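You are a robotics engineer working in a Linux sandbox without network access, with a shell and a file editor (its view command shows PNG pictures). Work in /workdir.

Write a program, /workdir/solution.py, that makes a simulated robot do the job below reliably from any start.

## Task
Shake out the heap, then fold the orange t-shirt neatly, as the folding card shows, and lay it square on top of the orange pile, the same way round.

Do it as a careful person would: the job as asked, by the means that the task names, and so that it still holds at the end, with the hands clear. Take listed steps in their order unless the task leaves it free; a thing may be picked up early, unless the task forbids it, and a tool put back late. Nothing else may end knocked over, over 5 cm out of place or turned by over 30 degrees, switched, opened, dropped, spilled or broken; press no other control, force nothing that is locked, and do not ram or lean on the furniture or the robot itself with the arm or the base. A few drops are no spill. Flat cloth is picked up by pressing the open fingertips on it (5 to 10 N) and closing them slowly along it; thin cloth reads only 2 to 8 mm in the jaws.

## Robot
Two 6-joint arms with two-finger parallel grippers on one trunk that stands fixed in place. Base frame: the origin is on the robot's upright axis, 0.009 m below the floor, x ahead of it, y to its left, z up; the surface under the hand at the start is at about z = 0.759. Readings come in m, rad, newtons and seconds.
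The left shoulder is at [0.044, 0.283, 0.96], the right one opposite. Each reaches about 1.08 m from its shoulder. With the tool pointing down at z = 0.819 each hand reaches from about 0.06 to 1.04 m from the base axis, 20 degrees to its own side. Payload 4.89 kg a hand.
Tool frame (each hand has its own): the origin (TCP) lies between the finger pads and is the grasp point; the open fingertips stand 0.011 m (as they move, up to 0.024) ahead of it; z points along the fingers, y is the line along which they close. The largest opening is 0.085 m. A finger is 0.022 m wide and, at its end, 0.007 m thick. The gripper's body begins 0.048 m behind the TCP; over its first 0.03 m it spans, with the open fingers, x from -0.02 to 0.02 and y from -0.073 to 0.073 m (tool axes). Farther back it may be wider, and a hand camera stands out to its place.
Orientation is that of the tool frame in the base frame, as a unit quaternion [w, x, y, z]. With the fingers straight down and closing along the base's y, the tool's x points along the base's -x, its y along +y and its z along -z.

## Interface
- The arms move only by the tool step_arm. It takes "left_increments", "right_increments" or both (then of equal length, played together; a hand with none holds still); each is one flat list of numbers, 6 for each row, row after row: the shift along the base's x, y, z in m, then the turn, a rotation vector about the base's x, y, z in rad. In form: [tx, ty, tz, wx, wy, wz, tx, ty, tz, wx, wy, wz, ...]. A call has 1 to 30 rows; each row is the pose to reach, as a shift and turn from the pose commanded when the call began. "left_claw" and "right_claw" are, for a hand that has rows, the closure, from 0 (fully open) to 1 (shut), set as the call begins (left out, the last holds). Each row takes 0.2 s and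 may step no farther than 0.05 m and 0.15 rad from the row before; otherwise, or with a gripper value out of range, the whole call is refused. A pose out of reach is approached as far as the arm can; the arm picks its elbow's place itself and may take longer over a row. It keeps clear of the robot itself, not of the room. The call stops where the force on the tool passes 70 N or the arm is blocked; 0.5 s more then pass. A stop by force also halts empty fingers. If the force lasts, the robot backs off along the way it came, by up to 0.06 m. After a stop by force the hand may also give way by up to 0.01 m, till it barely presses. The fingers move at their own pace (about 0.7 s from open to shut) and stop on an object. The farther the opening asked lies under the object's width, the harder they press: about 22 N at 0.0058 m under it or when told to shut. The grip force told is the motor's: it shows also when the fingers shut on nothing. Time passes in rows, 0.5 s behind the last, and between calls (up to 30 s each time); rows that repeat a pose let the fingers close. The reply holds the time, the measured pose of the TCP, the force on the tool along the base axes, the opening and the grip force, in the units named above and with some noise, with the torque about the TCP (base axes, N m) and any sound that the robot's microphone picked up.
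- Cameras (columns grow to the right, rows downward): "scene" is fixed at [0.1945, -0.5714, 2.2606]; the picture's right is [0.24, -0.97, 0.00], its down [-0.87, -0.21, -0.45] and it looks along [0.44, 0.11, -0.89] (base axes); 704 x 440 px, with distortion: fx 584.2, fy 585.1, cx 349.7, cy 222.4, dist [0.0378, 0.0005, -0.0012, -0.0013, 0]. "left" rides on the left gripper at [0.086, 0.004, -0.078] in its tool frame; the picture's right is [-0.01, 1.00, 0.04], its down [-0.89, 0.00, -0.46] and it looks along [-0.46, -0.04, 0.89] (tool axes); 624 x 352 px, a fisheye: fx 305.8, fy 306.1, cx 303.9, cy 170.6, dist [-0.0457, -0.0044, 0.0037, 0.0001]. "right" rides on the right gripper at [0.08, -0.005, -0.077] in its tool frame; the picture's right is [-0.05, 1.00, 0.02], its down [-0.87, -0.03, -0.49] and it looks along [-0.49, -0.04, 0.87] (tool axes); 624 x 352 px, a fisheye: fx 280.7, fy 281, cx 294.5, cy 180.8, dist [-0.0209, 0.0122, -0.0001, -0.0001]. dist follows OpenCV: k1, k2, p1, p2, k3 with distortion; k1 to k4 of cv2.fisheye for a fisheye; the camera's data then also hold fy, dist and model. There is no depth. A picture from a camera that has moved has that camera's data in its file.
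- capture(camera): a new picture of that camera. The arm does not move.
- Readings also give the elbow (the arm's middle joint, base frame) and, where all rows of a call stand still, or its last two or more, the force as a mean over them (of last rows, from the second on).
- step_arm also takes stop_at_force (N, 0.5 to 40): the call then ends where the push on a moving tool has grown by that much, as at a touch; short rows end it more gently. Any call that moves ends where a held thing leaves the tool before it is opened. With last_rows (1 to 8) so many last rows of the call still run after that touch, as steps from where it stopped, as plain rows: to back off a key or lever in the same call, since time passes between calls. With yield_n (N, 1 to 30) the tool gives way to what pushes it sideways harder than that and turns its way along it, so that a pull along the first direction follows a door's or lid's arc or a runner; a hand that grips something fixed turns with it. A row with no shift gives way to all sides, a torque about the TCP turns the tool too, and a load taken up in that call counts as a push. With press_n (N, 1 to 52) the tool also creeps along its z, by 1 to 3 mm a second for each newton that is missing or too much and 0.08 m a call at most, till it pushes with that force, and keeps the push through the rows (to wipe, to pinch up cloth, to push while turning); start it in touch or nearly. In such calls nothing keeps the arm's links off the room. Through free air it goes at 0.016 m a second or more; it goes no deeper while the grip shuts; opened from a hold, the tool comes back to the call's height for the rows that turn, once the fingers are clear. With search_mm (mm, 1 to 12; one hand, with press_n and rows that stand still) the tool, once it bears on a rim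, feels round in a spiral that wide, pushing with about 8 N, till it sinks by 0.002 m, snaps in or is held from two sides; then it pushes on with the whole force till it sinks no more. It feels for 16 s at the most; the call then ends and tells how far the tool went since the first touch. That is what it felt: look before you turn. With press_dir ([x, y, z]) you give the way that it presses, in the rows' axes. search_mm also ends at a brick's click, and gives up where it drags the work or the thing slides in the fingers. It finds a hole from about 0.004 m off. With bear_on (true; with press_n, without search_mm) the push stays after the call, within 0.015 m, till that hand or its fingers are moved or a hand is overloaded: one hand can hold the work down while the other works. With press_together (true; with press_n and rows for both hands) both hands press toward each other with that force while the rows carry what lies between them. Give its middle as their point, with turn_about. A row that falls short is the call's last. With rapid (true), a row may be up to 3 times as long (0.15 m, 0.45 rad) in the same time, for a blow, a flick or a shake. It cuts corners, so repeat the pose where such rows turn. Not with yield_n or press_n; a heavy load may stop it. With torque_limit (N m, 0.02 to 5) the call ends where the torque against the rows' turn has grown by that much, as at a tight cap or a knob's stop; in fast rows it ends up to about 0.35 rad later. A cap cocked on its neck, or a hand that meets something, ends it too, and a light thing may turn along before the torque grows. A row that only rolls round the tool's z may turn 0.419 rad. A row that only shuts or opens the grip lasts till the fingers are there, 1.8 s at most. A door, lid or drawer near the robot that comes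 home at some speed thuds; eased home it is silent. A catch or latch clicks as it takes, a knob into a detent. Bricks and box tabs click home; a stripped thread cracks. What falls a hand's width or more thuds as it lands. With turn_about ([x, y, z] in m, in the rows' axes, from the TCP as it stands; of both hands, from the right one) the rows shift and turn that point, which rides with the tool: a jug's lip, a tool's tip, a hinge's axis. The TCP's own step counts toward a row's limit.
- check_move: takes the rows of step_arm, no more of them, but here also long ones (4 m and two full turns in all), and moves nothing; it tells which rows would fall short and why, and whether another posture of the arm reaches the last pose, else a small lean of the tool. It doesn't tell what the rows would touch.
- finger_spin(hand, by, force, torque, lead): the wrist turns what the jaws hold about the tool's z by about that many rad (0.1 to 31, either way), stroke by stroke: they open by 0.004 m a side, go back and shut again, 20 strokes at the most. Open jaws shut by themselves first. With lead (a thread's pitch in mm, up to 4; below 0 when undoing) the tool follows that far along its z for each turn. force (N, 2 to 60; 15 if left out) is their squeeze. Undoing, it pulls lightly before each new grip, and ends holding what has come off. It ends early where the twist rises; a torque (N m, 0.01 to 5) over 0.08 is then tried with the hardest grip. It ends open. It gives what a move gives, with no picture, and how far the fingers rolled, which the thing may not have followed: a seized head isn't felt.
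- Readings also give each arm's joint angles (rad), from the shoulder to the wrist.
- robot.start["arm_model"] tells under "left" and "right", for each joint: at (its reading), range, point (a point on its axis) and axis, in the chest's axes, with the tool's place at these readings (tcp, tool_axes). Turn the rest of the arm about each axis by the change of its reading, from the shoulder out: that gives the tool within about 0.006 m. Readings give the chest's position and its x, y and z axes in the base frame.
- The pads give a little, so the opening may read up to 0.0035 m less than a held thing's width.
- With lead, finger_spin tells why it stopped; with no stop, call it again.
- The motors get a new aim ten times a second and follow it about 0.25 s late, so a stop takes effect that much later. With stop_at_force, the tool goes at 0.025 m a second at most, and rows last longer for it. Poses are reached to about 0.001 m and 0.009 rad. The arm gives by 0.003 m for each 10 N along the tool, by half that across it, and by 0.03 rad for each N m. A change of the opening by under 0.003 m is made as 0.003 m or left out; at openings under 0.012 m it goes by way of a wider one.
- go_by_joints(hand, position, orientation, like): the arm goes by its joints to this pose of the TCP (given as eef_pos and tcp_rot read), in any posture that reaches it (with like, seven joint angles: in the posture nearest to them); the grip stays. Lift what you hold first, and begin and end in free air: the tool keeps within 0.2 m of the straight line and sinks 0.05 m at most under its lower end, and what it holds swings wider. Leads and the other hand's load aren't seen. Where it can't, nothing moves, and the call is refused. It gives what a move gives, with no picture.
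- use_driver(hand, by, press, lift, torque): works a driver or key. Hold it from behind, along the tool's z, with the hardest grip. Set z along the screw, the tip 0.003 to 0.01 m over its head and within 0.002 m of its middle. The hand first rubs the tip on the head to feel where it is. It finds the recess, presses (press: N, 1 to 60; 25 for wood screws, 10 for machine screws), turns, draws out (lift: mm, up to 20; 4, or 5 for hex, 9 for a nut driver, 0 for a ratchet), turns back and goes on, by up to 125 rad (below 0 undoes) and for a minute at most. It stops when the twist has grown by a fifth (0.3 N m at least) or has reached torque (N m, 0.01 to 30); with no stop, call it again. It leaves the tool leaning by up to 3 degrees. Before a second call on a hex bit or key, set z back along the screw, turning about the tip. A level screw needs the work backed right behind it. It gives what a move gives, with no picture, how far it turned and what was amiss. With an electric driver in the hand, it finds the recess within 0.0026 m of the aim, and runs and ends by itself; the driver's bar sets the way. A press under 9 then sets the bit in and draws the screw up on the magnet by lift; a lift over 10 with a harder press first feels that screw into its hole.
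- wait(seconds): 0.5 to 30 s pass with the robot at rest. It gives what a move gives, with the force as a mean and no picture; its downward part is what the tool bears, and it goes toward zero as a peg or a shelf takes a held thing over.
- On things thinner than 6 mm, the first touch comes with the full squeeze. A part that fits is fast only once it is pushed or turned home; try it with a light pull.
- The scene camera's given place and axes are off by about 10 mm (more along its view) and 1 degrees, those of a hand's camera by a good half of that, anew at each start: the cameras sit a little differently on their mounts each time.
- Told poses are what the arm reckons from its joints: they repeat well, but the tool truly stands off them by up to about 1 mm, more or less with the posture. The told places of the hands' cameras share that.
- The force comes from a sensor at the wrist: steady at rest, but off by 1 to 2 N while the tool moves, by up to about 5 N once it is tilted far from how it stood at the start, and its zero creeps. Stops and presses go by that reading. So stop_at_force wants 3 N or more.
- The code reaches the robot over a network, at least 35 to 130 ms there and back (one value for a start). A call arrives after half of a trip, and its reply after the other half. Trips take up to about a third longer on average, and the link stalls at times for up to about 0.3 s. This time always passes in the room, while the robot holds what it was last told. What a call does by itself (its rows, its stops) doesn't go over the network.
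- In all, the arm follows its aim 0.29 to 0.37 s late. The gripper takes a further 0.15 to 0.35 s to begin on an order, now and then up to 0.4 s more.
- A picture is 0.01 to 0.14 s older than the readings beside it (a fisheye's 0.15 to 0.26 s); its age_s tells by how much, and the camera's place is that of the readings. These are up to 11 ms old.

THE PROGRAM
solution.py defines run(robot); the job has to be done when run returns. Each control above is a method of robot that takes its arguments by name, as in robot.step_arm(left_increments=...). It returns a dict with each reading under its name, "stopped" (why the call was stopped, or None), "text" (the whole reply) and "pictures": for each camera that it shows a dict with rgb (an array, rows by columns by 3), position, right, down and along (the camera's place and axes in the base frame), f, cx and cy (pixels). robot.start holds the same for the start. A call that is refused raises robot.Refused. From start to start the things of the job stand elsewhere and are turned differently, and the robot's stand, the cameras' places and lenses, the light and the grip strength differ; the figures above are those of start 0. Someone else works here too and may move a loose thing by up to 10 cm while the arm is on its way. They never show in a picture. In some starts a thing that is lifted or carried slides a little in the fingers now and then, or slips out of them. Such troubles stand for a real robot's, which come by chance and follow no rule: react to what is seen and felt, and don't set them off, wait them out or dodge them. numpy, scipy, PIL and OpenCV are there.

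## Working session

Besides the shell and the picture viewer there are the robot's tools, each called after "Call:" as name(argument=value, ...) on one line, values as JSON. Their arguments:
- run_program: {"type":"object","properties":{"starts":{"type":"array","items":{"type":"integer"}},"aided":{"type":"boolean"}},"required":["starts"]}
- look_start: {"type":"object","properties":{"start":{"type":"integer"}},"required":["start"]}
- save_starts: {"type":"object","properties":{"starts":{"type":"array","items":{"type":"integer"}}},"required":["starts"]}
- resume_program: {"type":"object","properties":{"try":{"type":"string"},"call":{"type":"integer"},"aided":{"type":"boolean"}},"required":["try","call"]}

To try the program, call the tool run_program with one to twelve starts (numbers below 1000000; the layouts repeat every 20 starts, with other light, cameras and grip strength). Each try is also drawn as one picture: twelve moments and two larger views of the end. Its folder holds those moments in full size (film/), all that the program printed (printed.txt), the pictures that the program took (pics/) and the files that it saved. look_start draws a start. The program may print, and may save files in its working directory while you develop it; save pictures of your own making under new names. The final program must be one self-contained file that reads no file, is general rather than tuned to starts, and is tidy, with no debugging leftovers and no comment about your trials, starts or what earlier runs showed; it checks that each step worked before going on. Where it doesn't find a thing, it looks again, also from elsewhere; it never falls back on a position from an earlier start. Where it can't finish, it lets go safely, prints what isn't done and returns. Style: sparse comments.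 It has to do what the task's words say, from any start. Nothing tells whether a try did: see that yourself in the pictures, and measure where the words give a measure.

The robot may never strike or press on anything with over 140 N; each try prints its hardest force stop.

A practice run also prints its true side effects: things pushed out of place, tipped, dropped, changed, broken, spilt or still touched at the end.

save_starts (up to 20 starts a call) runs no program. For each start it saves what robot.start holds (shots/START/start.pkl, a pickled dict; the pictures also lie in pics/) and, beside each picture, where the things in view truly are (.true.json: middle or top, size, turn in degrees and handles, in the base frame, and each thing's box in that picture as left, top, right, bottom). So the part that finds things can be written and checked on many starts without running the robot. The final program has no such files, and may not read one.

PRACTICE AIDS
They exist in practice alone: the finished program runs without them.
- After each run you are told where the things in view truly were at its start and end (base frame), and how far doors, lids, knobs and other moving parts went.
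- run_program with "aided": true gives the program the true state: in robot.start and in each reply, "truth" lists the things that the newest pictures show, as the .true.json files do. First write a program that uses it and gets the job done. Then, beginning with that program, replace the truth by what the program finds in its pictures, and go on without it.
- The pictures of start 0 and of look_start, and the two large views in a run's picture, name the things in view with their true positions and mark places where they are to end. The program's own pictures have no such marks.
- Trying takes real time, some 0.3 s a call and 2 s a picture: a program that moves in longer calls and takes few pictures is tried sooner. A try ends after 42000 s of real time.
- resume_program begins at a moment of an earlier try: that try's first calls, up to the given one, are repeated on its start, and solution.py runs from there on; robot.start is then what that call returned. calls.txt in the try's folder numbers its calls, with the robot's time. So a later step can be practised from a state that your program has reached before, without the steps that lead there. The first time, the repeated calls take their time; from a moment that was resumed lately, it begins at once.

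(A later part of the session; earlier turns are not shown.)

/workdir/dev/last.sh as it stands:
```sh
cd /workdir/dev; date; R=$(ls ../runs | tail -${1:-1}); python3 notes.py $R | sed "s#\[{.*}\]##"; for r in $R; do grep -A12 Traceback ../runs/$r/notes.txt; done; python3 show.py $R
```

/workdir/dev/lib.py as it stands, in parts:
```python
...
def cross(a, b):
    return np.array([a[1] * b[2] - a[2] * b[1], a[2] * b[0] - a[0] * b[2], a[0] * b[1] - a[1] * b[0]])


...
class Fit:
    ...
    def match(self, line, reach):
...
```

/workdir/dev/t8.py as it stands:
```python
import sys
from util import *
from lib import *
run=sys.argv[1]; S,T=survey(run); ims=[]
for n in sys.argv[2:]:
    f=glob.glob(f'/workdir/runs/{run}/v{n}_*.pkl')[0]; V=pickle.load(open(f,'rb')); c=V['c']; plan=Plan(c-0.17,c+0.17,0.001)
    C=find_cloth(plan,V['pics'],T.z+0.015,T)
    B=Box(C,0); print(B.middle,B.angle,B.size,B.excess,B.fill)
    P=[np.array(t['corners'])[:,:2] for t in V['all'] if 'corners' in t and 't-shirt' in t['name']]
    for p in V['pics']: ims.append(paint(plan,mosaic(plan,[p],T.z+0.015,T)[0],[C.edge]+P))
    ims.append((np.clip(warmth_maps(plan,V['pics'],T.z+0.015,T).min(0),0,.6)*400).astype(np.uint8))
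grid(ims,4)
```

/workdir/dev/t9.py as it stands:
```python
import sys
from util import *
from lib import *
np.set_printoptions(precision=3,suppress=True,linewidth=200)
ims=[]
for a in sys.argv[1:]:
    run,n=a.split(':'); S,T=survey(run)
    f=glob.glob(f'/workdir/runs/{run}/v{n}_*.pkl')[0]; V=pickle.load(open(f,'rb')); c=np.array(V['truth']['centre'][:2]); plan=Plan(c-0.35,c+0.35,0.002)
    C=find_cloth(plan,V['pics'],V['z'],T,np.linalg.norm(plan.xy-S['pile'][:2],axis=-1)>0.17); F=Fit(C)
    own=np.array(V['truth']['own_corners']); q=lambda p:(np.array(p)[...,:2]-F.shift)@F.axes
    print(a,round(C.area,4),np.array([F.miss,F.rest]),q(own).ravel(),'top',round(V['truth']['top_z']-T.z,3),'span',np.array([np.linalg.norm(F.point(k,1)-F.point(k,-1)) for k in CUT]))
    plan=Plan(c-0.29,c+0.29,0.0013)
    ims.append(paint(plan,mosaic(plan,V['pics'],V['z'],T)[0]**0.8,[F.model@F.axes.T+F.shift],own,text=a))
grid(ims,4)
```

View /workdir/pics/a.png

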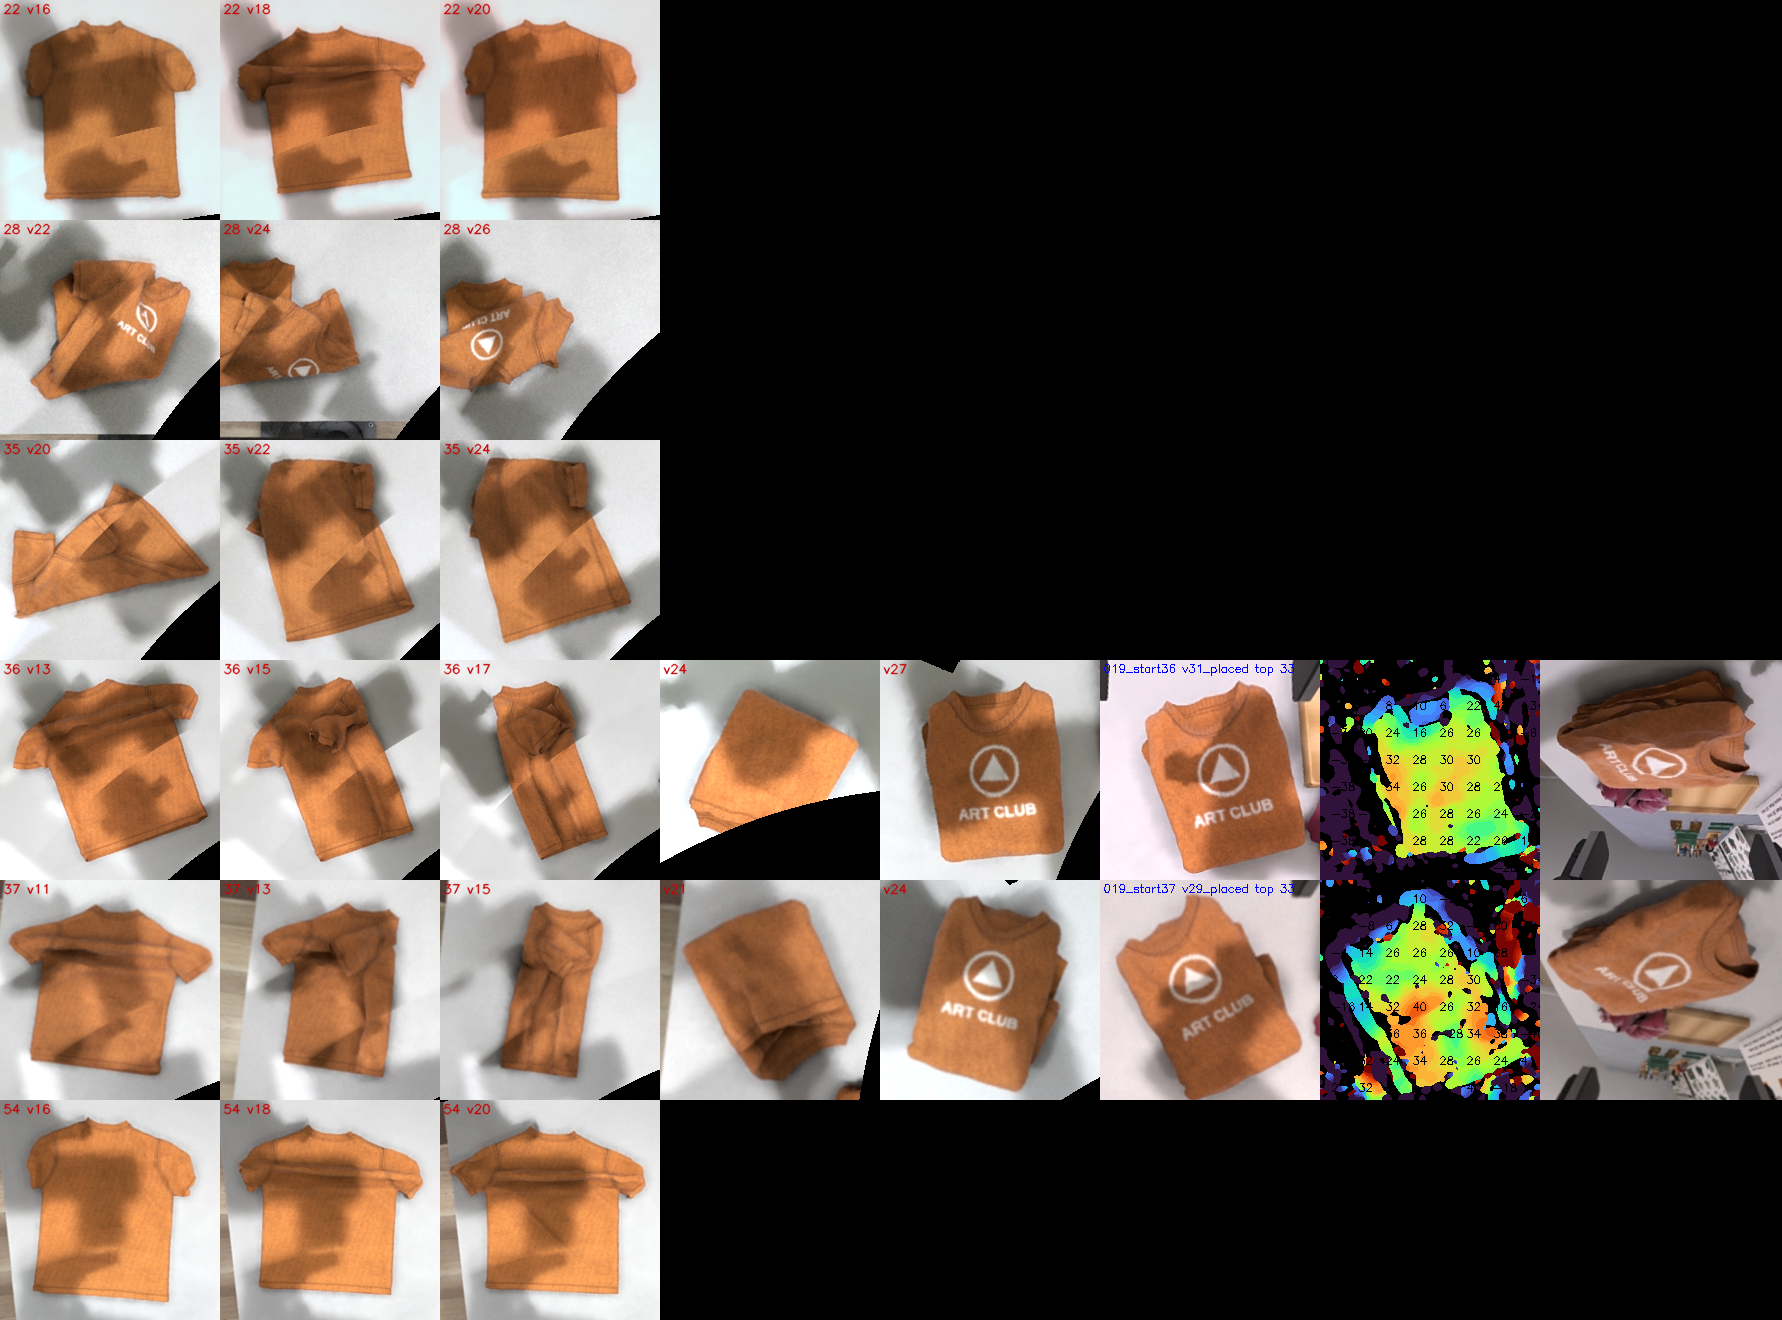

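```bash
cd /workdir/dev && sed -i 's/for r in $R; do grep -A12 Traceback ..\/runs\/$r\/notes.txt; done;/for r in $R; do grep -q "^Traceback" ..\/runs\/$r\/notes.txt \&\& tail -5 ..\/runs\/$r\/notes.txt; done;/' last.sh; python3 t9.py 019_start22:08 019_start54:08 019_start35:10 019_start36:10 019_start28:08 019_start37:08 019_start22:12 019_start54:12 | cut -c1-200; cp ../pics/a.png ../pics/b.png; ls ../runs/019_start28 | grep box | tr '\n' ' '; python3 t8.py 019_start28 19
```

```text
019_start22:08 0.1361 [0.012 0.005] [ 0.008 -0.162  0.004  0.151  0.291  0.194  0.298 -0.182] top 0.032 span [0.316 0.303 0.361 0.414 0.261 0.096]
019_start54:08 0.1369 [0.01  0.004] [-0.003 -0.16   0.005  0.159  0.321  0.222  0.278 -0.141] top 0.028 span [0.321 0.309 0.369 0.435 0.25  0.1  ]
019_start35:10 0.1403 [0.01  0.004] [-0.001 -0.147  0.009  0.156  0.27   0.171  0.306 -0.213] top 0.031 span [0.318 0.314 0.371 0.42  0.267 0.097]
019_start36:10 0.1356 [0.01  0.004] [ 0.001 -0.161  0.006  0.154  0.272  0.168  0.3   -0.209] top 0.031 span [0.318 0.305 0.359 0.416 0.257 0.1  ]
019_start28:08 0.1439 [0.007 0.004] [ 0.001 -0.162 -0.003  0.155  0.322  0.223  0.28  -0.177] top 0.028 span [0.321 0.318 0.381 0.473 0.271 0.101]
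019_start37:08 0.1438 [0.006 0.004] [ 0.001 -0.156  0.005  0.157  0.309  0.208  0.314 -0.227] top 0.027 span [0.317 0.319 0.375 0.466 0.279 0.103]
019_start22:12 0.1398 [0.009 0.005] [-0.009 -0.161 -0.004  0.158  0.3    0.144  0.287 -0.151] top 0.036 span [0.323 0.318 0.375 0.429 0.27  0.098]
019_start54:12 0.1411 [0.008 0.004] [-0.005 -0.164  0.004  0.158  0.298  0.156  0.31  -0.163] top 0.031 span [0.325 0.317 0.37  0.419 0.275 0.098]
v01_box.pkl v02_box.pkl v03_box.pkl v15_box.pkl v16_box.pkl v19_box.pkl [0.73249305 0.21570129] -0.7763492012502794 [0.20362471 0.17791926] 0.01089781523356495 0.9021838146174312
```

View /workdir/pics/b.png

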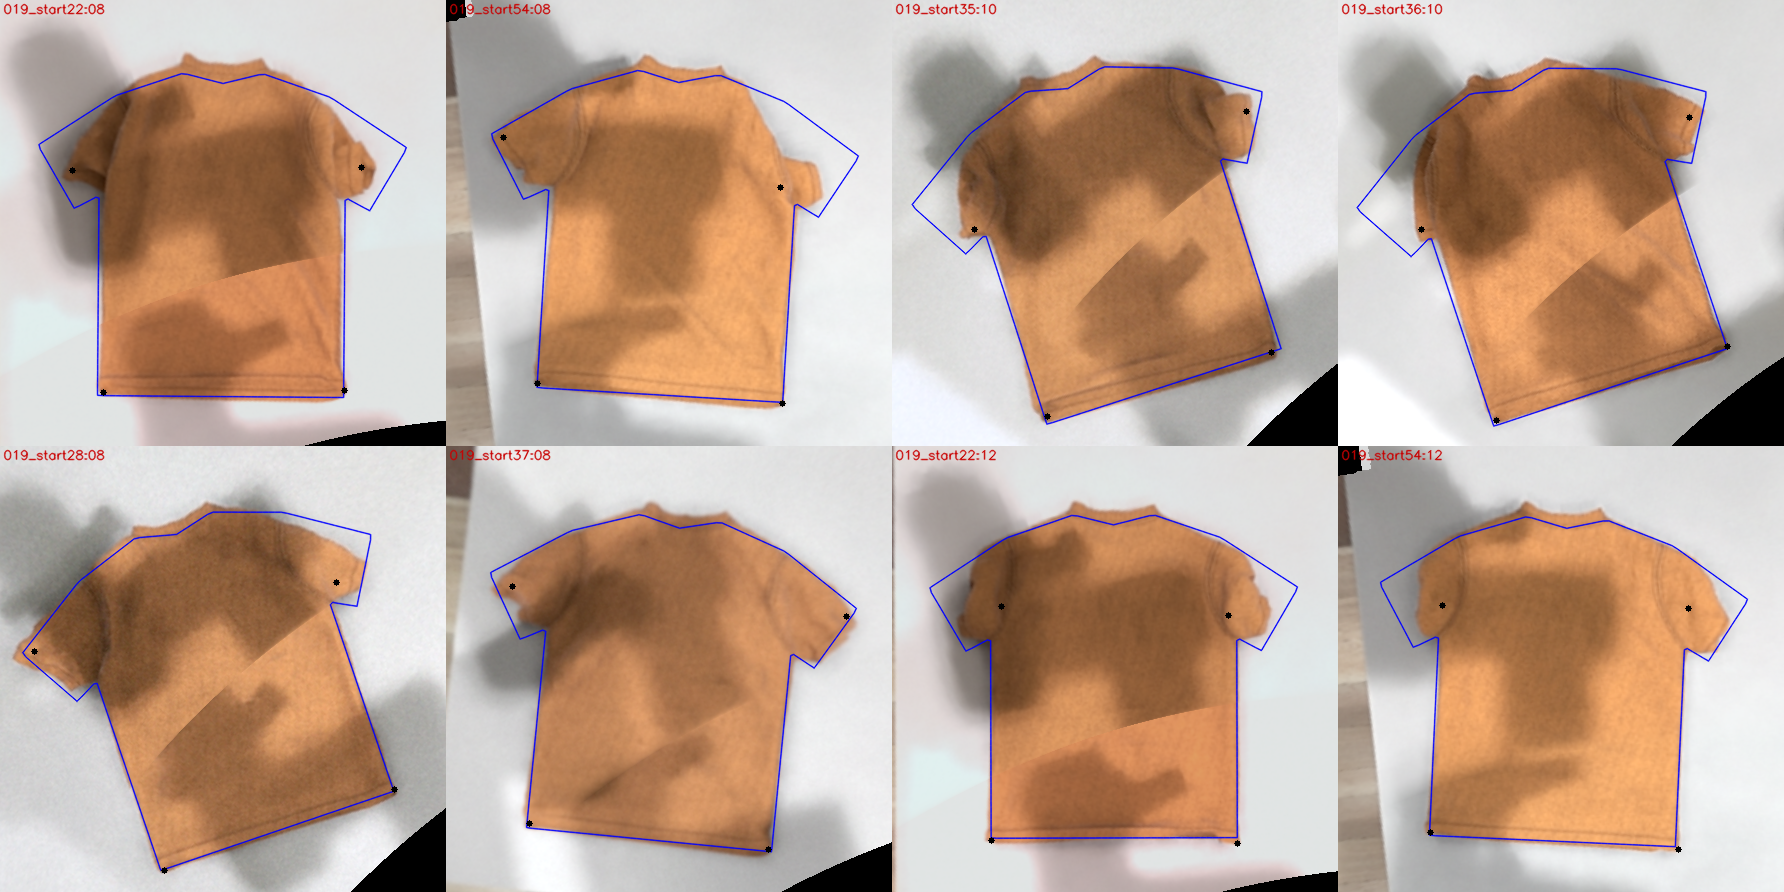

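View /workdir/pics/a.png

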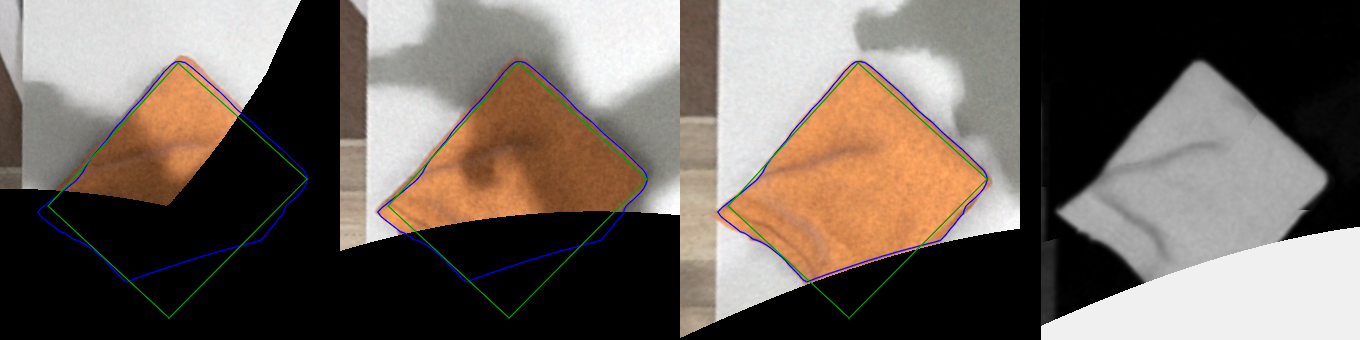

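```bash
cd /workdir/dev && cat > t10.py <<'E'
import re,glob,numpy as np,sys
for f in sorted(g for p in sys.argv[1:] for g in glob.glob(f'/workdir/runs/{p}*/notes.txt')):
    L=open(f).read().split('\n')
    for i,l in enumerate(L):
        m=re.match(r'== spread (0.3\d+) .* L \[(.*?)\] .* R \[(.*?)\]',l)
        if m and 'own' in L[i+1]:
            a,b=(np.array(m[k].split(),float) for k in (2,3)); v=(a-b)/np.linalg.norm(a-b); u=np.cross(v,[0,0,1])
            o=np.array(eval(re.search(r'own (\[\[.*\]\])',L[i+1])[1])[2:]+[eval(re.search(r'neck (\[.*?\])',L[i+1])[1])])
            q=((o-(a+b)/2)@np.c_[u,v,[0,0,1]]*1000).round().astype(int)
            j=next((j for j in range(i,len(L)) if L[j].startswith('== released')),None)
            if j:
                o=np.array(eval(re.search(r'own (\[\[.*\]\])',L[j+1])[1])[2:]); n=np.array(eval(re.search(r'neck (\[.*?\])',L[j+1])[1]))
                print(f.split('/')[-2],q.tolist(),'laid v',((o-n)@v*1000).round())
E
python3 t10.py 018 019 009
```

```text
009_start21 [[19, 174, -339], [19, -163, -346], [16, 9, -410]] laid v [ 145. -183.]
009_start23 [[3, 169, -340], [41, -146, -342], [17, 23, -414]] laid v [ 152. -226.]
009_start32 [[14, 201, -304], [17, -175, -315], [20, 11, -396]] laid v [ 163. -188.]
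009_start34 [[44, 160, -318], [7, -183, -318], [17, 6, -389]] laid v [ 198. -192.]
018_start22 [[15, 158, -342], [15, -161, -347], [19, 6, -417]] laid v [ 202. -181.]
018_start25 [[26, 190, -326], [16, -204, -331], [7, 9, -407]] laid v [ 221. -238.]
018_start36 [[-43, 186, -196], [1, -170, -3], [8, 119, 9]] laid v [  65. -267.]
018_start38 [[29, 169, -336], [16, -199, -332], [19, 13, -401]] laid v [ 228. -234.]
018_start47 [[13, 196, -334], [4, -214, -328], [16, 4, -406]] laid v [ 230. -235.]
018_start54 [[36, 168, -327], [31, -167, -338], [9, 7, -405]] laid v [ 181. -186.]
019_start22 [[9, 184, -337], [8, -178, -328], [11, -3, -412]] laid v [ 193. -183.]
019_start22 [[-28, 160, -332], [-29, -176, -326], [-1, 4, -406]] laid v [ 146. -149.]
019_start22 [[-5, 179, -330], [-9, -171, -321], [-3, 22, -399]] laid v [ 136. -191.]
019_start22 [[-6, 162, -325], [-2, -164, -332], [3, 17, -399]] laid v [ 149. -179.]
019_start28 [[8, 196, -327], [-11, -208, -323], [18, -6, -411]] laid v [ 226. -173.]
019_start35 [[43, 173, -334], [19, -194, -324], [12, 8, -402]] laid v [ 167. -216.]
019_start35 [[-10, 150, -336], [29, -127, -348], [23, 39, -415]] laid v [ 123. -162.]
019_start35 [[-35, 147, -334], [43, -108, -346], [25, 40, -407]] laid v [ 107. -157.]
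019_start36 [[8, 201, -329], [2, -192, -339], [16, 11, -406]] laid v [ 161. -213.]
019_start37 [[8, 202, -313], [11, -207, -325], [7, 0, -401]] laid v [ 214. -221.]
019_start54 [[28, 161, -334], [7, -191, -334], [5, -1, -406]] laid v [ 225. -139.]
019_start54 [[-30, 166, -334], [-20, -169, -338], [-8, 7, -402]] laid v [ 147. -171.]
019_start54 [[-11, 174, -333], [-3, -172, -340], [14, 21, -397]] laid v [ 145. -185.]
```

```bash
cd /workdir/dev && cat > t11.py <<'E'
import re,glob,numpy as np,sys
for f in sorted(g for p in sys.argv[1:] for g in glob.glob(f'/workdir/runs/{p}*/notes.txt')):
    L=open(f).read().split('\n'); e=[i for i,l in enumerate(L) if l.startswith('OVER')]
    for e in e:
        out=[]; s=max(i for i in range(e) if L[i].startswith('== press '))
        for i in range(s,e):
            m=re.match(r'== (press|shut|hang|laid) .* L \[(.*?)\] .* R \[(.*?)\]',L[i])
            if m and 'own' in L[i+1]:
                a,b=(np.array(m[k].split(),float) for k in (2,3)); v=(a-b)*[1,1,0]; v/=np.linalg.norm(v); u=np.cross(v,[0,0,1])
                o=np.array(eval(re.search(r'neck (\[.*?\])',L[i+1])[1]))
                out.append((m[1],((o-(a+b)/2)@np.c_[u,v,[0,0,1]]*1000).round().astype(int).tolist()))
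        print(f.split('/')[-2],out)
E
python3 t11.py 017 018 019
```

```text
017_start21 [('press', [-177, -8, -3]), ('shut', [-165, -1, -6]), ('laid', [175, 9, -3])]
018_start22 [('press', [-198, -11, -1]), ('shut', [-190, -11, -4]), ('laid', [205, -12, -26])]
018_start25 [('press', [-195, -1, -2]), ('shut', [-188, -2, -6]), ('laid', [199, -4, -13])]
018_start36 [('press', [-196, 3, -1]), ('shut', [-189, 7, -5]), ('laid', [192, 9, -13])]
018_start38 [('press', [-191, -11, -2]), ('shut', [-184, -11, -7]), ('laid', [194, -2, -12])]
018_start47 [('press', [-195, -9, -4]), ('shut', [-187, -4, -5]), ('laid', [197, 0, -10])]
018_start54 [('press', [-193, -14, -2]), ('shut', [-190, -6, -7]), ('laid', [196, -4, -12])]
019_start36 [('press', [-201, -3, 0]), ('shut', [-194, -5, -4]), ('hang', [19, -21, -213]), ('laid', [209, -20, -13])]
019_start37 [('press', [-214, -9, -3]), ('shut', [-208, -4, -7]), ('hang', [14, 16, -236]), ('laid', [232, 21, -25])]
```

```bash
cd /workdir/dev && ls -la && wc -l *.py && cat b.sh && cat ed.py && cat last.sh && cat ex.sh
```

```text
total 348
drwxr-xr-x 2 agent agent  4096 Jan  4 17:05 .
drwxr-xr-x 8 agent agent  4096 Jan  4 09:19 ..
-rw-r--r-- 1 agent agent   107 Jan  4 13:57 b.sh
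-rw-r--r-- 1 agent agent  1703 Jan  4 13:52 cam.py
-rw-r--r-- 1 agent agent  3341 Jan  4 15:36 dbg.py
-rw-r--r-- 1 agent agent   949 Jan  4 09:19 e1.py
-rw-r--r-- 1 agent agent  2698 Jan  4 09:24 e2.py
-rw-r--r-- 1 agent agent  2797 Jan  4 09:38 e3.py
-rw-r--r-- 1 agent agent 10294 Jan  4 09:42 e4.py
-rw-r--r-- 1 agent agent   298 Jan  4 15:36 ed.py
-rw-r--r-- 1 agent agent   138 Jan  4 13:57 ex.sh
-rw-r--r-- 1 agent agent  3688 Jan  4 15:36 fake.py
-rw-r--r-- 1 agent agent  1998 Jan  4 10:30 feas.py
-rw-r--r-- 1 agent agent 14639 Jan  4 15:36 job.py
-rw-r--r-- 1 agent agent 18876 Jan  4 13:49 job_old.py
-rw-r--r-- 1 agent agent  1802 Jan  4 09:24 kin.py
-rw-r--r-- 1 agent agent   214 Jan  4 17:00 last.sh
-rw-r--r-- 1 agent agent 11899 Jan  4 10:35 layouts.pkl
-rw-r--r-- 1 agent agent 43985 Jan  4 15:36 lib.py
-rwxr-xr-x 1 agent agent    99 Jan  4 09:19 mk.sh
-rw-r--r-- 1 agent agent    77 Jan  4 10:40 mklib.sh
-rw-r--r-- 1 agent agent   626 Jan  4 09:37 mont.py
-rw-r--r-- 1 agent agent 10492 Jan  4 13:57 mot.py
-rw-r--r-- 1 agent agent  1387 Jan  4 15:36 notes.py
-rw-r--r-- 1 agent agent  2111 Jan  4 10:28 pile.py
-rw-r--r-- 1 agent agent  1658 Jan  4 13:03 piles.pkl
-rw-r--r-- 1 agent agent  1763 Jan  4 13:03 piles.py
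-rw-r--r-- 1 agent agent 10586 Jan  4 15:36 reach.py
-rw-r--r-- 1 agent agent  2149 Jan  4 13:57 res.py
-rw-r--r-- 1 agent agent  7540 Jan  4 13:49 see.py
-rw-r--r-- 1 agent agent 11553 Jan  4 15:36 shape.py
-rw-r--r-- 1 agent agent  1332 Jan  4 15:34 show.py
-rw-r--r-- 1 agent agent  1885 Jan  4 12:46 st3d.py
-rw-r--r-- 1 agent agent   882 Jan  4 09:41 t1.py
-rw-r--r-- 1 agent agent   929 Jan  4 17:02 t10.py
-rw-r--r-- 1 agent agent   798 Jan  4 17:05 t11.py
-rw-r--r-- 1 agent agent   869 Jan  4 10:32 t2.py
-rw-r--r-- 1 agent agent   946 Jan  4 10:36 t3.py
-rw-r--r-- 1 agent agent  1439 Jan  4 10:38 t4.py
-rw-r--r-- 1 agent agent  1464 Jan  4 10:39 t5.py
-rw-r--r-- 1 agent agent  1175 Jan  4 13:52 t6.py
-rw-r--r-- 1 agent agent   972 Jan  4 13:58 t7.py
-rw-r--r-- 1 agent agent   648 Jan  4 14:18 t8.py
-rw-r--r-- 1 agent agent   866 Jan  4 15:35 t9.py
-rw-r--r-- 1 agent agent  1990 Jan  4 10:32 util.py
-rw-r--r-- 1 agent agent   933 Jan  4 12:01 views.py
-rw-r--r-- 1 agent agent 13513 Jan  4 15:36 work.py
-rw-r--r-- 1 agent agent  2711 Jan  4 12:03 x1.py
-rw-r--r-- 1 agent agent  3805 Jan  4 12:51 x2.py
-rw-r--r-- 1 agent agent  1758 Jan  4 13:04 x3.py
-rw-r--r-- 1 agent agent  2471 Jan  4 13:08 x4.py
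-rw-r--r-- 1 agent agent   696 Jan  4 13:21 x5.py
-rw-r--r-- 1 agent agent  1072 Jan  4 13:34 x6.py
-rw-r--r-- 1 agent agent  6036 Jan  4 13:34 xc.py
-rw-r--r-- 1 agent agent   152 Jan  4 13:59 y1.py
    43 cam.py
    55 dbg.py
    26 e1.py
    67 e2.py
    49 e3.py
   207 e4.py
     7 ed.py
    61 fake.py
    35 feas.py
   309 job.py
   351 job_old.py
    37 kin.py
   935 lib.py
    11 mont.py
   247 mot.py
    21 notes.py
    44 pile.py
    26 piles.py
   193 reach.py
    34 res.py
   171 see.py
   237 shape.py
    20 show.py
    35 st3d.py
    18 t1.py
    13 t10.py
    12 t11.py
    16 t2.py
    18 t3.py
    25 t4.py
    25 t5.py
    14 t6.py
    15 t7.py
    12 t8.py
    14 t9.py
    40 util.py
    20 views.py
   232 work.py
    50 x1.py
    75 x2.py
    34 x3.py
    43 x4.py
    15 x5.py
    21 x6.py
   130 xc.py
     6 y1.py
  4069 total
cd /workdir/dev; ./mk.sh cam.py mot.py see.py pile.py shape.py reach.py dbg.py work.py job.py; sh mklib.sh
def sub(f,*pairs):
    s=open(f).read()
    for a,b in zip(pairs[::2],pairs[1::2]):
        assert s.count(a)==1,(f,a,s.count(a)); s=s.replace(a,b)
    open(f,'w').write(s)
def span(f,a,b,new):
    s=open(f).read(); i=s.index(a); j=s.index(b,i) if b else len(s); open(f,'w').write(s[:i]+new+s[j:])
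cd /workdir/dev; date; R=$(ls ../runs | tail -${1:-1}); python3 notes.py $R | sed "s#\[{.*}\]##"; for r in $R; do grep -q "^Traceback" ../runs/$r/notes.txt && tail -5 ../runs/$r/notes.txt; done; python3 show.py $R
# ex.sh file "dict(...)"
cd /workdir/dev; (cat $1; echo "P = $2") > /tmp/exp.py; python3 res.py ${RUN:-009_start21} ${LAY:-1} /tmp/exp.py
```

```bash
cd /workdir/dev && cat job.py
```

```text
class Job(Bench):
    def __init__(self, robot):
        super().__init__(robot)
        self.beds, self.shaken = {}, False

    def bed(self, way=1):
        if way not in self.beds:
            self.beds[way] = choose_bed(self.reach, way, self.pile)
            note('BED', way, self.beds[way].cost, self.beds[way].origin, heading(self.beds[way].axes[:, 0]))
        return self.beds[way]

    def held(self, bed, u, height, half, lean=0.0):
        """Both hands over the bed, with the yaws that are nearest to those they have."""
        legs = dict(zip(HANDS, bed.held(u, height, half, lean)))
        for h, s in legs.items():
            s[3] += np.pi * np.round((self.hands.at[h][3] - s[3]) / np.pi)
        return legs

    def shake(self, hands):
        H = self.hands
        low, high = H.shifted(hands, (0, 0, -0.1)), H.shifted(hands, (0, 0, 0))
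        self.carry(*[low, high] * 3, high, rapid=True)
        self.shaken = True

    def plan_lift(self, cloth, a, b, edge):
        """Legs from a pinch at two places to the hands hanging over the bed: (strain, legs)."""
        R, bed = self.reach, self.bed()
        inward = left_of(unit(b - a))
        inward = inward * np.sign((cloth.middle - a) @ inward + 1e-9)
        grips = [R.grip(cloth.edge_spot(p, inward) if edge else cloth.spot(p, inward, PINCH / 2), 0, inward) for p in (a, b)]
        options = []
        for left, right in (grips, grips[::-1]):
            turn = wrap(heading(bed.axes[:, 1]) - heading(left - right))
            ends = [np.r_[s[:3], left[3] + turn, 0, 0] for s in bed.held(0.25, 0.5, 0.14)]
            strain, legs = R.together([left, ends[0]], [right, ends[1]])
            options.append((strain + 0.1 * abs(turn), legs))
        return min(options, key=lambda o: o[0])

    def plan_turn(self, cloth):
        """The best lift by two neighbouring corners of the outline, as far apart as the hem's."""
        tips, options = cloth.tips(), []
        for a, b in zip(tips, np.roll(tips, 1, 0)):
            strain, legs = self.plan_lift(cloth, a, b, True)
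            options.append((strain + 8 * abs(np.linalg.norm(a - b) - 0.31) - self.table.own(a + b)[0], strain, legs))
        return min(options, key=lambda o: o[0])[1:]

    def lift(self, legs, cloth, edge):
        """Pinch with both hands, lift, and spread them until the cloth is taut; gives half their distance."""
        H, bed = self.hands, self.bed()
        self.pinch(legs[0], cloth, PINCH, edge, 0.003 if edge else 0.006)
        across = legs[0]["left"][:2] - legs[0]["right"][:2]
        slack = np.clip(np.linalg.norm(across) / 2 - 0.1, 0, 0.015)
        half = max(0.1, np.linalg.norm(across) / 2 - slack)
        self.carry({h: moved(legs[0][h], -SIDE[h] * slack * unit(across), 0.15) for h in HANDS},
                   {h: np.r_[s[:3], legs[1][h][3], 0, 0] for h, s in zip(HANDS, bed.held(0.25, 0.52, half))})
        self.around = bed.at(0.2, 0)
        H.move(self.held(bed, 0.25, 0.52, 0.26), stop_at_force=3)
        half = np.linalg.norm(H.at["left"][:2] - H.at["right"][:2]) / 2 - 0.006
        say(H, 'spread %.3f' % (2 * half))
        self.carry(self.held(bed, 0.25, 0.52, half))
        return half

    def shake_out(self, legs, cloth, edge):
        bed, half = self.bed(), self.lift(legs, cloth, edge)
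        self.shake(HANDS)
        drop = 0.33 if half > 0.19 else 0.4
        self.put([self.held(bed, drop + 0.06, drop + 0.02, half), self.held(bed, 0.08, 0.06, half), self.held(bed, 0.02, 0.008, half, LEAN)], 0.047)

    def lay_in_line(self, h):
        """Shake the cloth in one hand and lay it down in a line across the bed."""
        bed = self.bed()
        at = lambda v, height: {h: state(bed.at(0.17, SIDE[h] * v), self.table.z + height, -SIDE[h] * 0.1)}
        self.carry({h: moved(self.hands.at[h], z=max(0, self.table.z + 0.4 - self.hands.at[h][2]))})
        self.travel({**self.park, **at(-0.1, 0.55)})
        self.around = bed.at(0.17, 0)
        self.shake([h])
        self.put([at(-0.22, 0.45), at(0.16, 0.06), at(0.2, 0.012)], 0.047)

    def draw_out(self, cloth):
        R, options = self.reach, []
        for tip, h in product(cloth.tips(), HANDS):
            closing = left_of(unit(tip - cloth.middle))
            strain, way = R.alone(h, [R.grip(cloth.spot(tip, closing, PINCH / 2), 0, closing)])
            options.append((strain - 20 * np.linalg.norm(tip - cloth.middle), h, way[0]))
        _, h, grip = min(options, key=lambda o: o[0])
        self.pinch({h: grip}, cloth, PINCH, thick=0.008)
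        self.lay_in_line(h)

    def lay_by_hem(self, legs, cloth):
        """Hang the t-shirt by its hem and lay it down; where the print shows, the other way round."""
        H, T = self.hands, self.table
        half = self.lift(legs, cloth, True)
        if not self.shaken:
            self.shake(HANDS)
        for way in (1, -1):
            bed = self.bed(way)
            self.carry(self.held(bed, 0.49, 0.43, half), dict(self.held(bed, 0.17, 0.17, half, 0.3), step=0.035))
            plan = Plan(bed.at(0.3, 0) - 0.32, bed.at(0.3, 0) + 0.32, 0.003)
            pics = [H.look(h) for h in HANDS]
            lying = find_cloth(plan, pics, T.z + 0.003, T, ((plan.xy - bed.origin) @ bed.axes[:, 0] > 0.22) & (self.pile.beyond(plan.xy) > 0.06))
            note('HALF', lying and lying.print * 1e4)
            if way < 0 or not lying or lying.print < 0.0008:
                break
            self.carry(self.held(bed, 0.3, 0.52, half))
        self.put([self.held(bed, 0.07, 0.06, half, 0.3), self.held(bed, 0.02, 0.006, half, LEAN)], 0.035)
        self.around = bed.at(0.21, 0)

    def pull_sleeves(self, cloth, fit):
        """Take both sleeves by their tips and pull them out from under the shoulders."""
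        H, R, ways = self.hands, self.reach, []
        for side in (1, -1):
            inward = -side * fit.axes[:, 1]
            sleeve = cloth.edge[np.linalg.norm(cloth.edge - fit.point("sleeve", side), axis=1) < 0.06]
            tip = cloth.edge_spot(sleeve[np.argmax(sleeve @ fit.axes @ [0.3, side])], inward)
            level = tip + fit.axes[:, 0] * ((fit.at(CUT["sleeve"][0], 0) - tip) @ fit.axes[:, 0])
            ways.append([R.grip(tip, 0, inward), R.grip(level, 0.045, inward, 0.35), R.grip(level - 0.08 * inward, 0.045, inward, 0.35)])
        strain, legs = R.share(*ways)
        note('strain', strain)
        self.pinch(legs[0], cloth, PINCH, True, 0.003)
        self.carry(legs[1])
        H.move(legs[2], stop_at_force=3)
        say(H, 'spread %.3f' % np.linalg.norm(H.at["left"][:2] - H.at["right"][:2]))
        eased = lambda by, height: {h: moved(s, -by * unit((legs[2][h] - legs[1][h])[:2]), height - 0.045) for h, s in H.at.items()}
        self.put([eased(0.012, 0.03), eased(0.01, 0.004)], 0.02)

    def spread_out(self):
        """Work on the heap until the t-shirt lies flat and face down."""
        lifts, pulls, laid, slid = 0, 0, False, False
        for _ in range(14):
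            cloth = self.view()
            fit = Fit(cloth)
            note('FIT', fit.miss, fit.span("hem"), fit.span("sleeve"))
            overtime(self)
            try:
                if laid and fit.whole() and cloth.print < 0.0008:
                    if fit.span("sleeve") > 0.47 or pulls == 2:
                        return fit
                    pulls += 1
                    self.pull_sleeves(cloth, fit)
                    continue
                hem = [fit.point("hem", side) for side in (1, -1)] if fit.whole() else cloth.hem(2 * CUT["hem"][1])
                strain, legs = self.plan_lift(cloth, *hem, True) if hem else (np.inf, None)
                laid = False
                if strain < 2.5:
                    self.lay_by_hem(legs, cloth)
                    laid, pulls = True, 0
                    continue
                strain, legs = self.plan_turn(cloth) if lifts else self.plan_lift(cloth, *cloth.ends(), False)
                note('strain', strain)
                if strain > 1.2 and cloth.area < 0.045 and not slid:
                    heap = Box(cloth, 0)
                    self.slide(heap, heap.placed(self.bed().at(0.32, 0), heap.angle), 0.03)
                    self.around, slid = self.bed().at(0.32, 0), True
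                elif strain < 2.5 and (lifts == 0 or (cloth.area > 0.05 and lifts < 3)):
                    self.shake_out(legs, cloth, lifts > 0)
                    lifts += 1
                else:
                    self.draw_out(cloth)
                    lifts = 0
            except Missed:
                continue
        raise Trouble("the t-shirt does not lie flat")

    def fold(self, cloth, grips, line, floor, thick):
        R = self.reach
        strain, legs = R.share(*(R.flip(cloth.edge_spot(p, inward), inward, line, floor, LEAN) for p, inward in grips))
        note('strain', strain)
        if strain > 8:
            raise Trouble("the t-shirt lies out of reach")
        self.pinch(legs[0], cloth, PINCH, True, thick)
        self.put(legs[1:], 0.02)

    def fold_side(self, fit, side):
        cloth, half = self.view(), self.pile.width / 2
        v = fit.model[:, 1]
        miss = fit.follow(cloth, v > (0.02 - half if side > 0 else -1))
        note('follow', miss)
        a, b = fit.at(0.02, side * (half - 0.01)), fit.at(0.4, side * (half - 0.002))
        along = unit(b - a)
        inward = -side * left_of(along)
        if miss > 0.01 or (side > 0 and ((cloth.edge - a) @ inward).max() > 2 * half + 0.035):
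            raise Trouble("the first side is not folded in")
        grips = [(fit.point("hem", side), inward), (fit.point("sleeve", side), turn2(side * 0.5) @ inward)]
        self.fold(cloth, grips, (a, along), 0.013 if side > 0 else 0.01, 0.003)

    def fold_hem(self, angle):
        cloth = self.view()
        strip = Box(cloth, angle)
        note('STRIP', strip.size, strip.excess, strip.fill)
        if abs(strip.width - self.pile.width) > 0.024 or strip.excess > 0.025 or strip.length < 1.85 * self.pile.length:
            raise Trouble("the sides are not folded in squarely")
        grips = [(strip.at(0, s * 0.05), strip.axes[:, 0]) for s in (1, -1)]
        self.fold(cloth, grips, (strip.at(strip.length - self.pile.length, 0), strip.axes[:, 1]), 0.02, 0.005)
        return self.pile.placed(strip.at(strip.length - self.pile.length / 2, 0), strip.angle)

    def neat(self, box):
        return np.abs(box.size - self.pile.size).max() < 0.024 and box.excess < 0.016 and box.fill > 0.92

    def see_packet(self):
        self.packet = self.measure(self.packet, 0.003, 0.02, self.pile)
        self.around = self.packet.middle
        note('PACKET', self.packet.size, self.packet.excess, self.packet.fill)
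        if not self.neat(self.packet):
            raise Trouble("the t-shirt is not folded neatly")

    def see_pile(self):
        self.pile = self.measure(self.pile, 0.015, self.top, self.packet)

    def stack(self):
        """Bring the packet and the pile within reach of both hands, and turn the packet over onto the pile."""
        R = self.reach
        self.see_packet()
        self.see_pile()
        station = choose_station(R, self.home or self.pile, self.top)
        berth = choose_berth(R, self.packet, self.pile, station, self.top)
        note('PLAN', station.middle, station.angle, berth.middle, berth.angle)
        if not self.packet.near(berth, 0.04):
            self.slide(self.packet, berth, 0.02)
            self.packet = berth
        if not self.pile.near(station, 0.03):
            self.slide(self.pile, station, self.top)
            self.home, self.pile = self.home or self.pile, station
            self.beds.clear()
        self.see_packet()
        self.see_pile()
        strain, legs = R.turn_over(self.packet, 0, self.packet.placed(self.pile.middle - 0.003 * self.pile.axes[:, 0], self.pile.angle), self.top)
        note('strain', strain)
        if strain > 6:
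            raise Missed("both hands cannot reach the packet and the pile")
        self.pinch(legs[0], self.packet.cloth, 0.04, thick=0.001)
        self.carry(*(dict(leg, step=0.04) for leg in legs[1:4]))
        say(self.hands, 'hang')
        self.put(legs[4:], 0.03)

    def check_stack(self):
        """See that the t-shirt lies square on the pile, with its print showing as the pile's did."""
        pile = self.pile
        box = self.measure(pile, 0.015, self.top + 0.022)
        note('OVER', *(np.round(1000 * (f((box.cloth.edge - pile.middle) @ pile.axes, axis=0) - f((pile.cloth.edge - pile.middle) @ pile.axes, axis=0))) for f in (np.min, np.max)), box.size, 'print', box.face.print / pile.face.print)
        verdict(self)
        return box

    def push_home(self, box):
        """Push the pile back to its place in stages, never from the side of its neighbours."""
        for _ in range(5):
            if self.home is None or box.near(self.home, 0.025):
                break
            way = self.home.middle - box.middle
            if unit(way) @ self.table.axes[:, 1] > 0.5:
                break
            goal = box.on_arc(self.home, 1 if np.linalg.norm(way) < 0.27 else 0.55)
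            try:
                self.push(box, goal)
            except Missed:
                goal = box
            box = self.measure(goal, 0.015, self.top + 0.022)
            verdict(self, box.angle)

    def fold_up(self):
        fit = self.spread_out()
        for side in (-1, 1):
            again(self.fold_side, fit, side)
        self.packet = again(self.fold_hem, heading(fit.axes[:, 0]))

    def recover(self):
        """Lay down what is left in one hand after a slip; else let go."""
        H = self.hands
        holding = [h for h in HANDS if EMPTY < H.width(h) < 0.016]
        if len(holding) == 1:
            try:
                return self.lay_in_line(holding[0])
            except Trouble:
                pass
        self.let_go()

    def work(self):
        for _ in range(4):
            try:
                self.fold_up()
                again(self.stack)
                break
            except Trouble:
                note('TROUBLE', traceback.format_exc()[-300:].replace('\n', ' '))
                self.recover()
        self.push_home(self.check_stack())


def again(step, *args):
    for _ in range(2):
        try:
            return step(*args)
        except Missed:
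            note('MISSED')
            continue
    return step(*args)


def run(robot):
    job = Job(robot)
    try:
        job.survey()
        job.work()
        final(job)
        job.travel(job.park)
    except Exception:
        note(traceback.format_exc())
        print(traceback.format_exc()[-200:])
```

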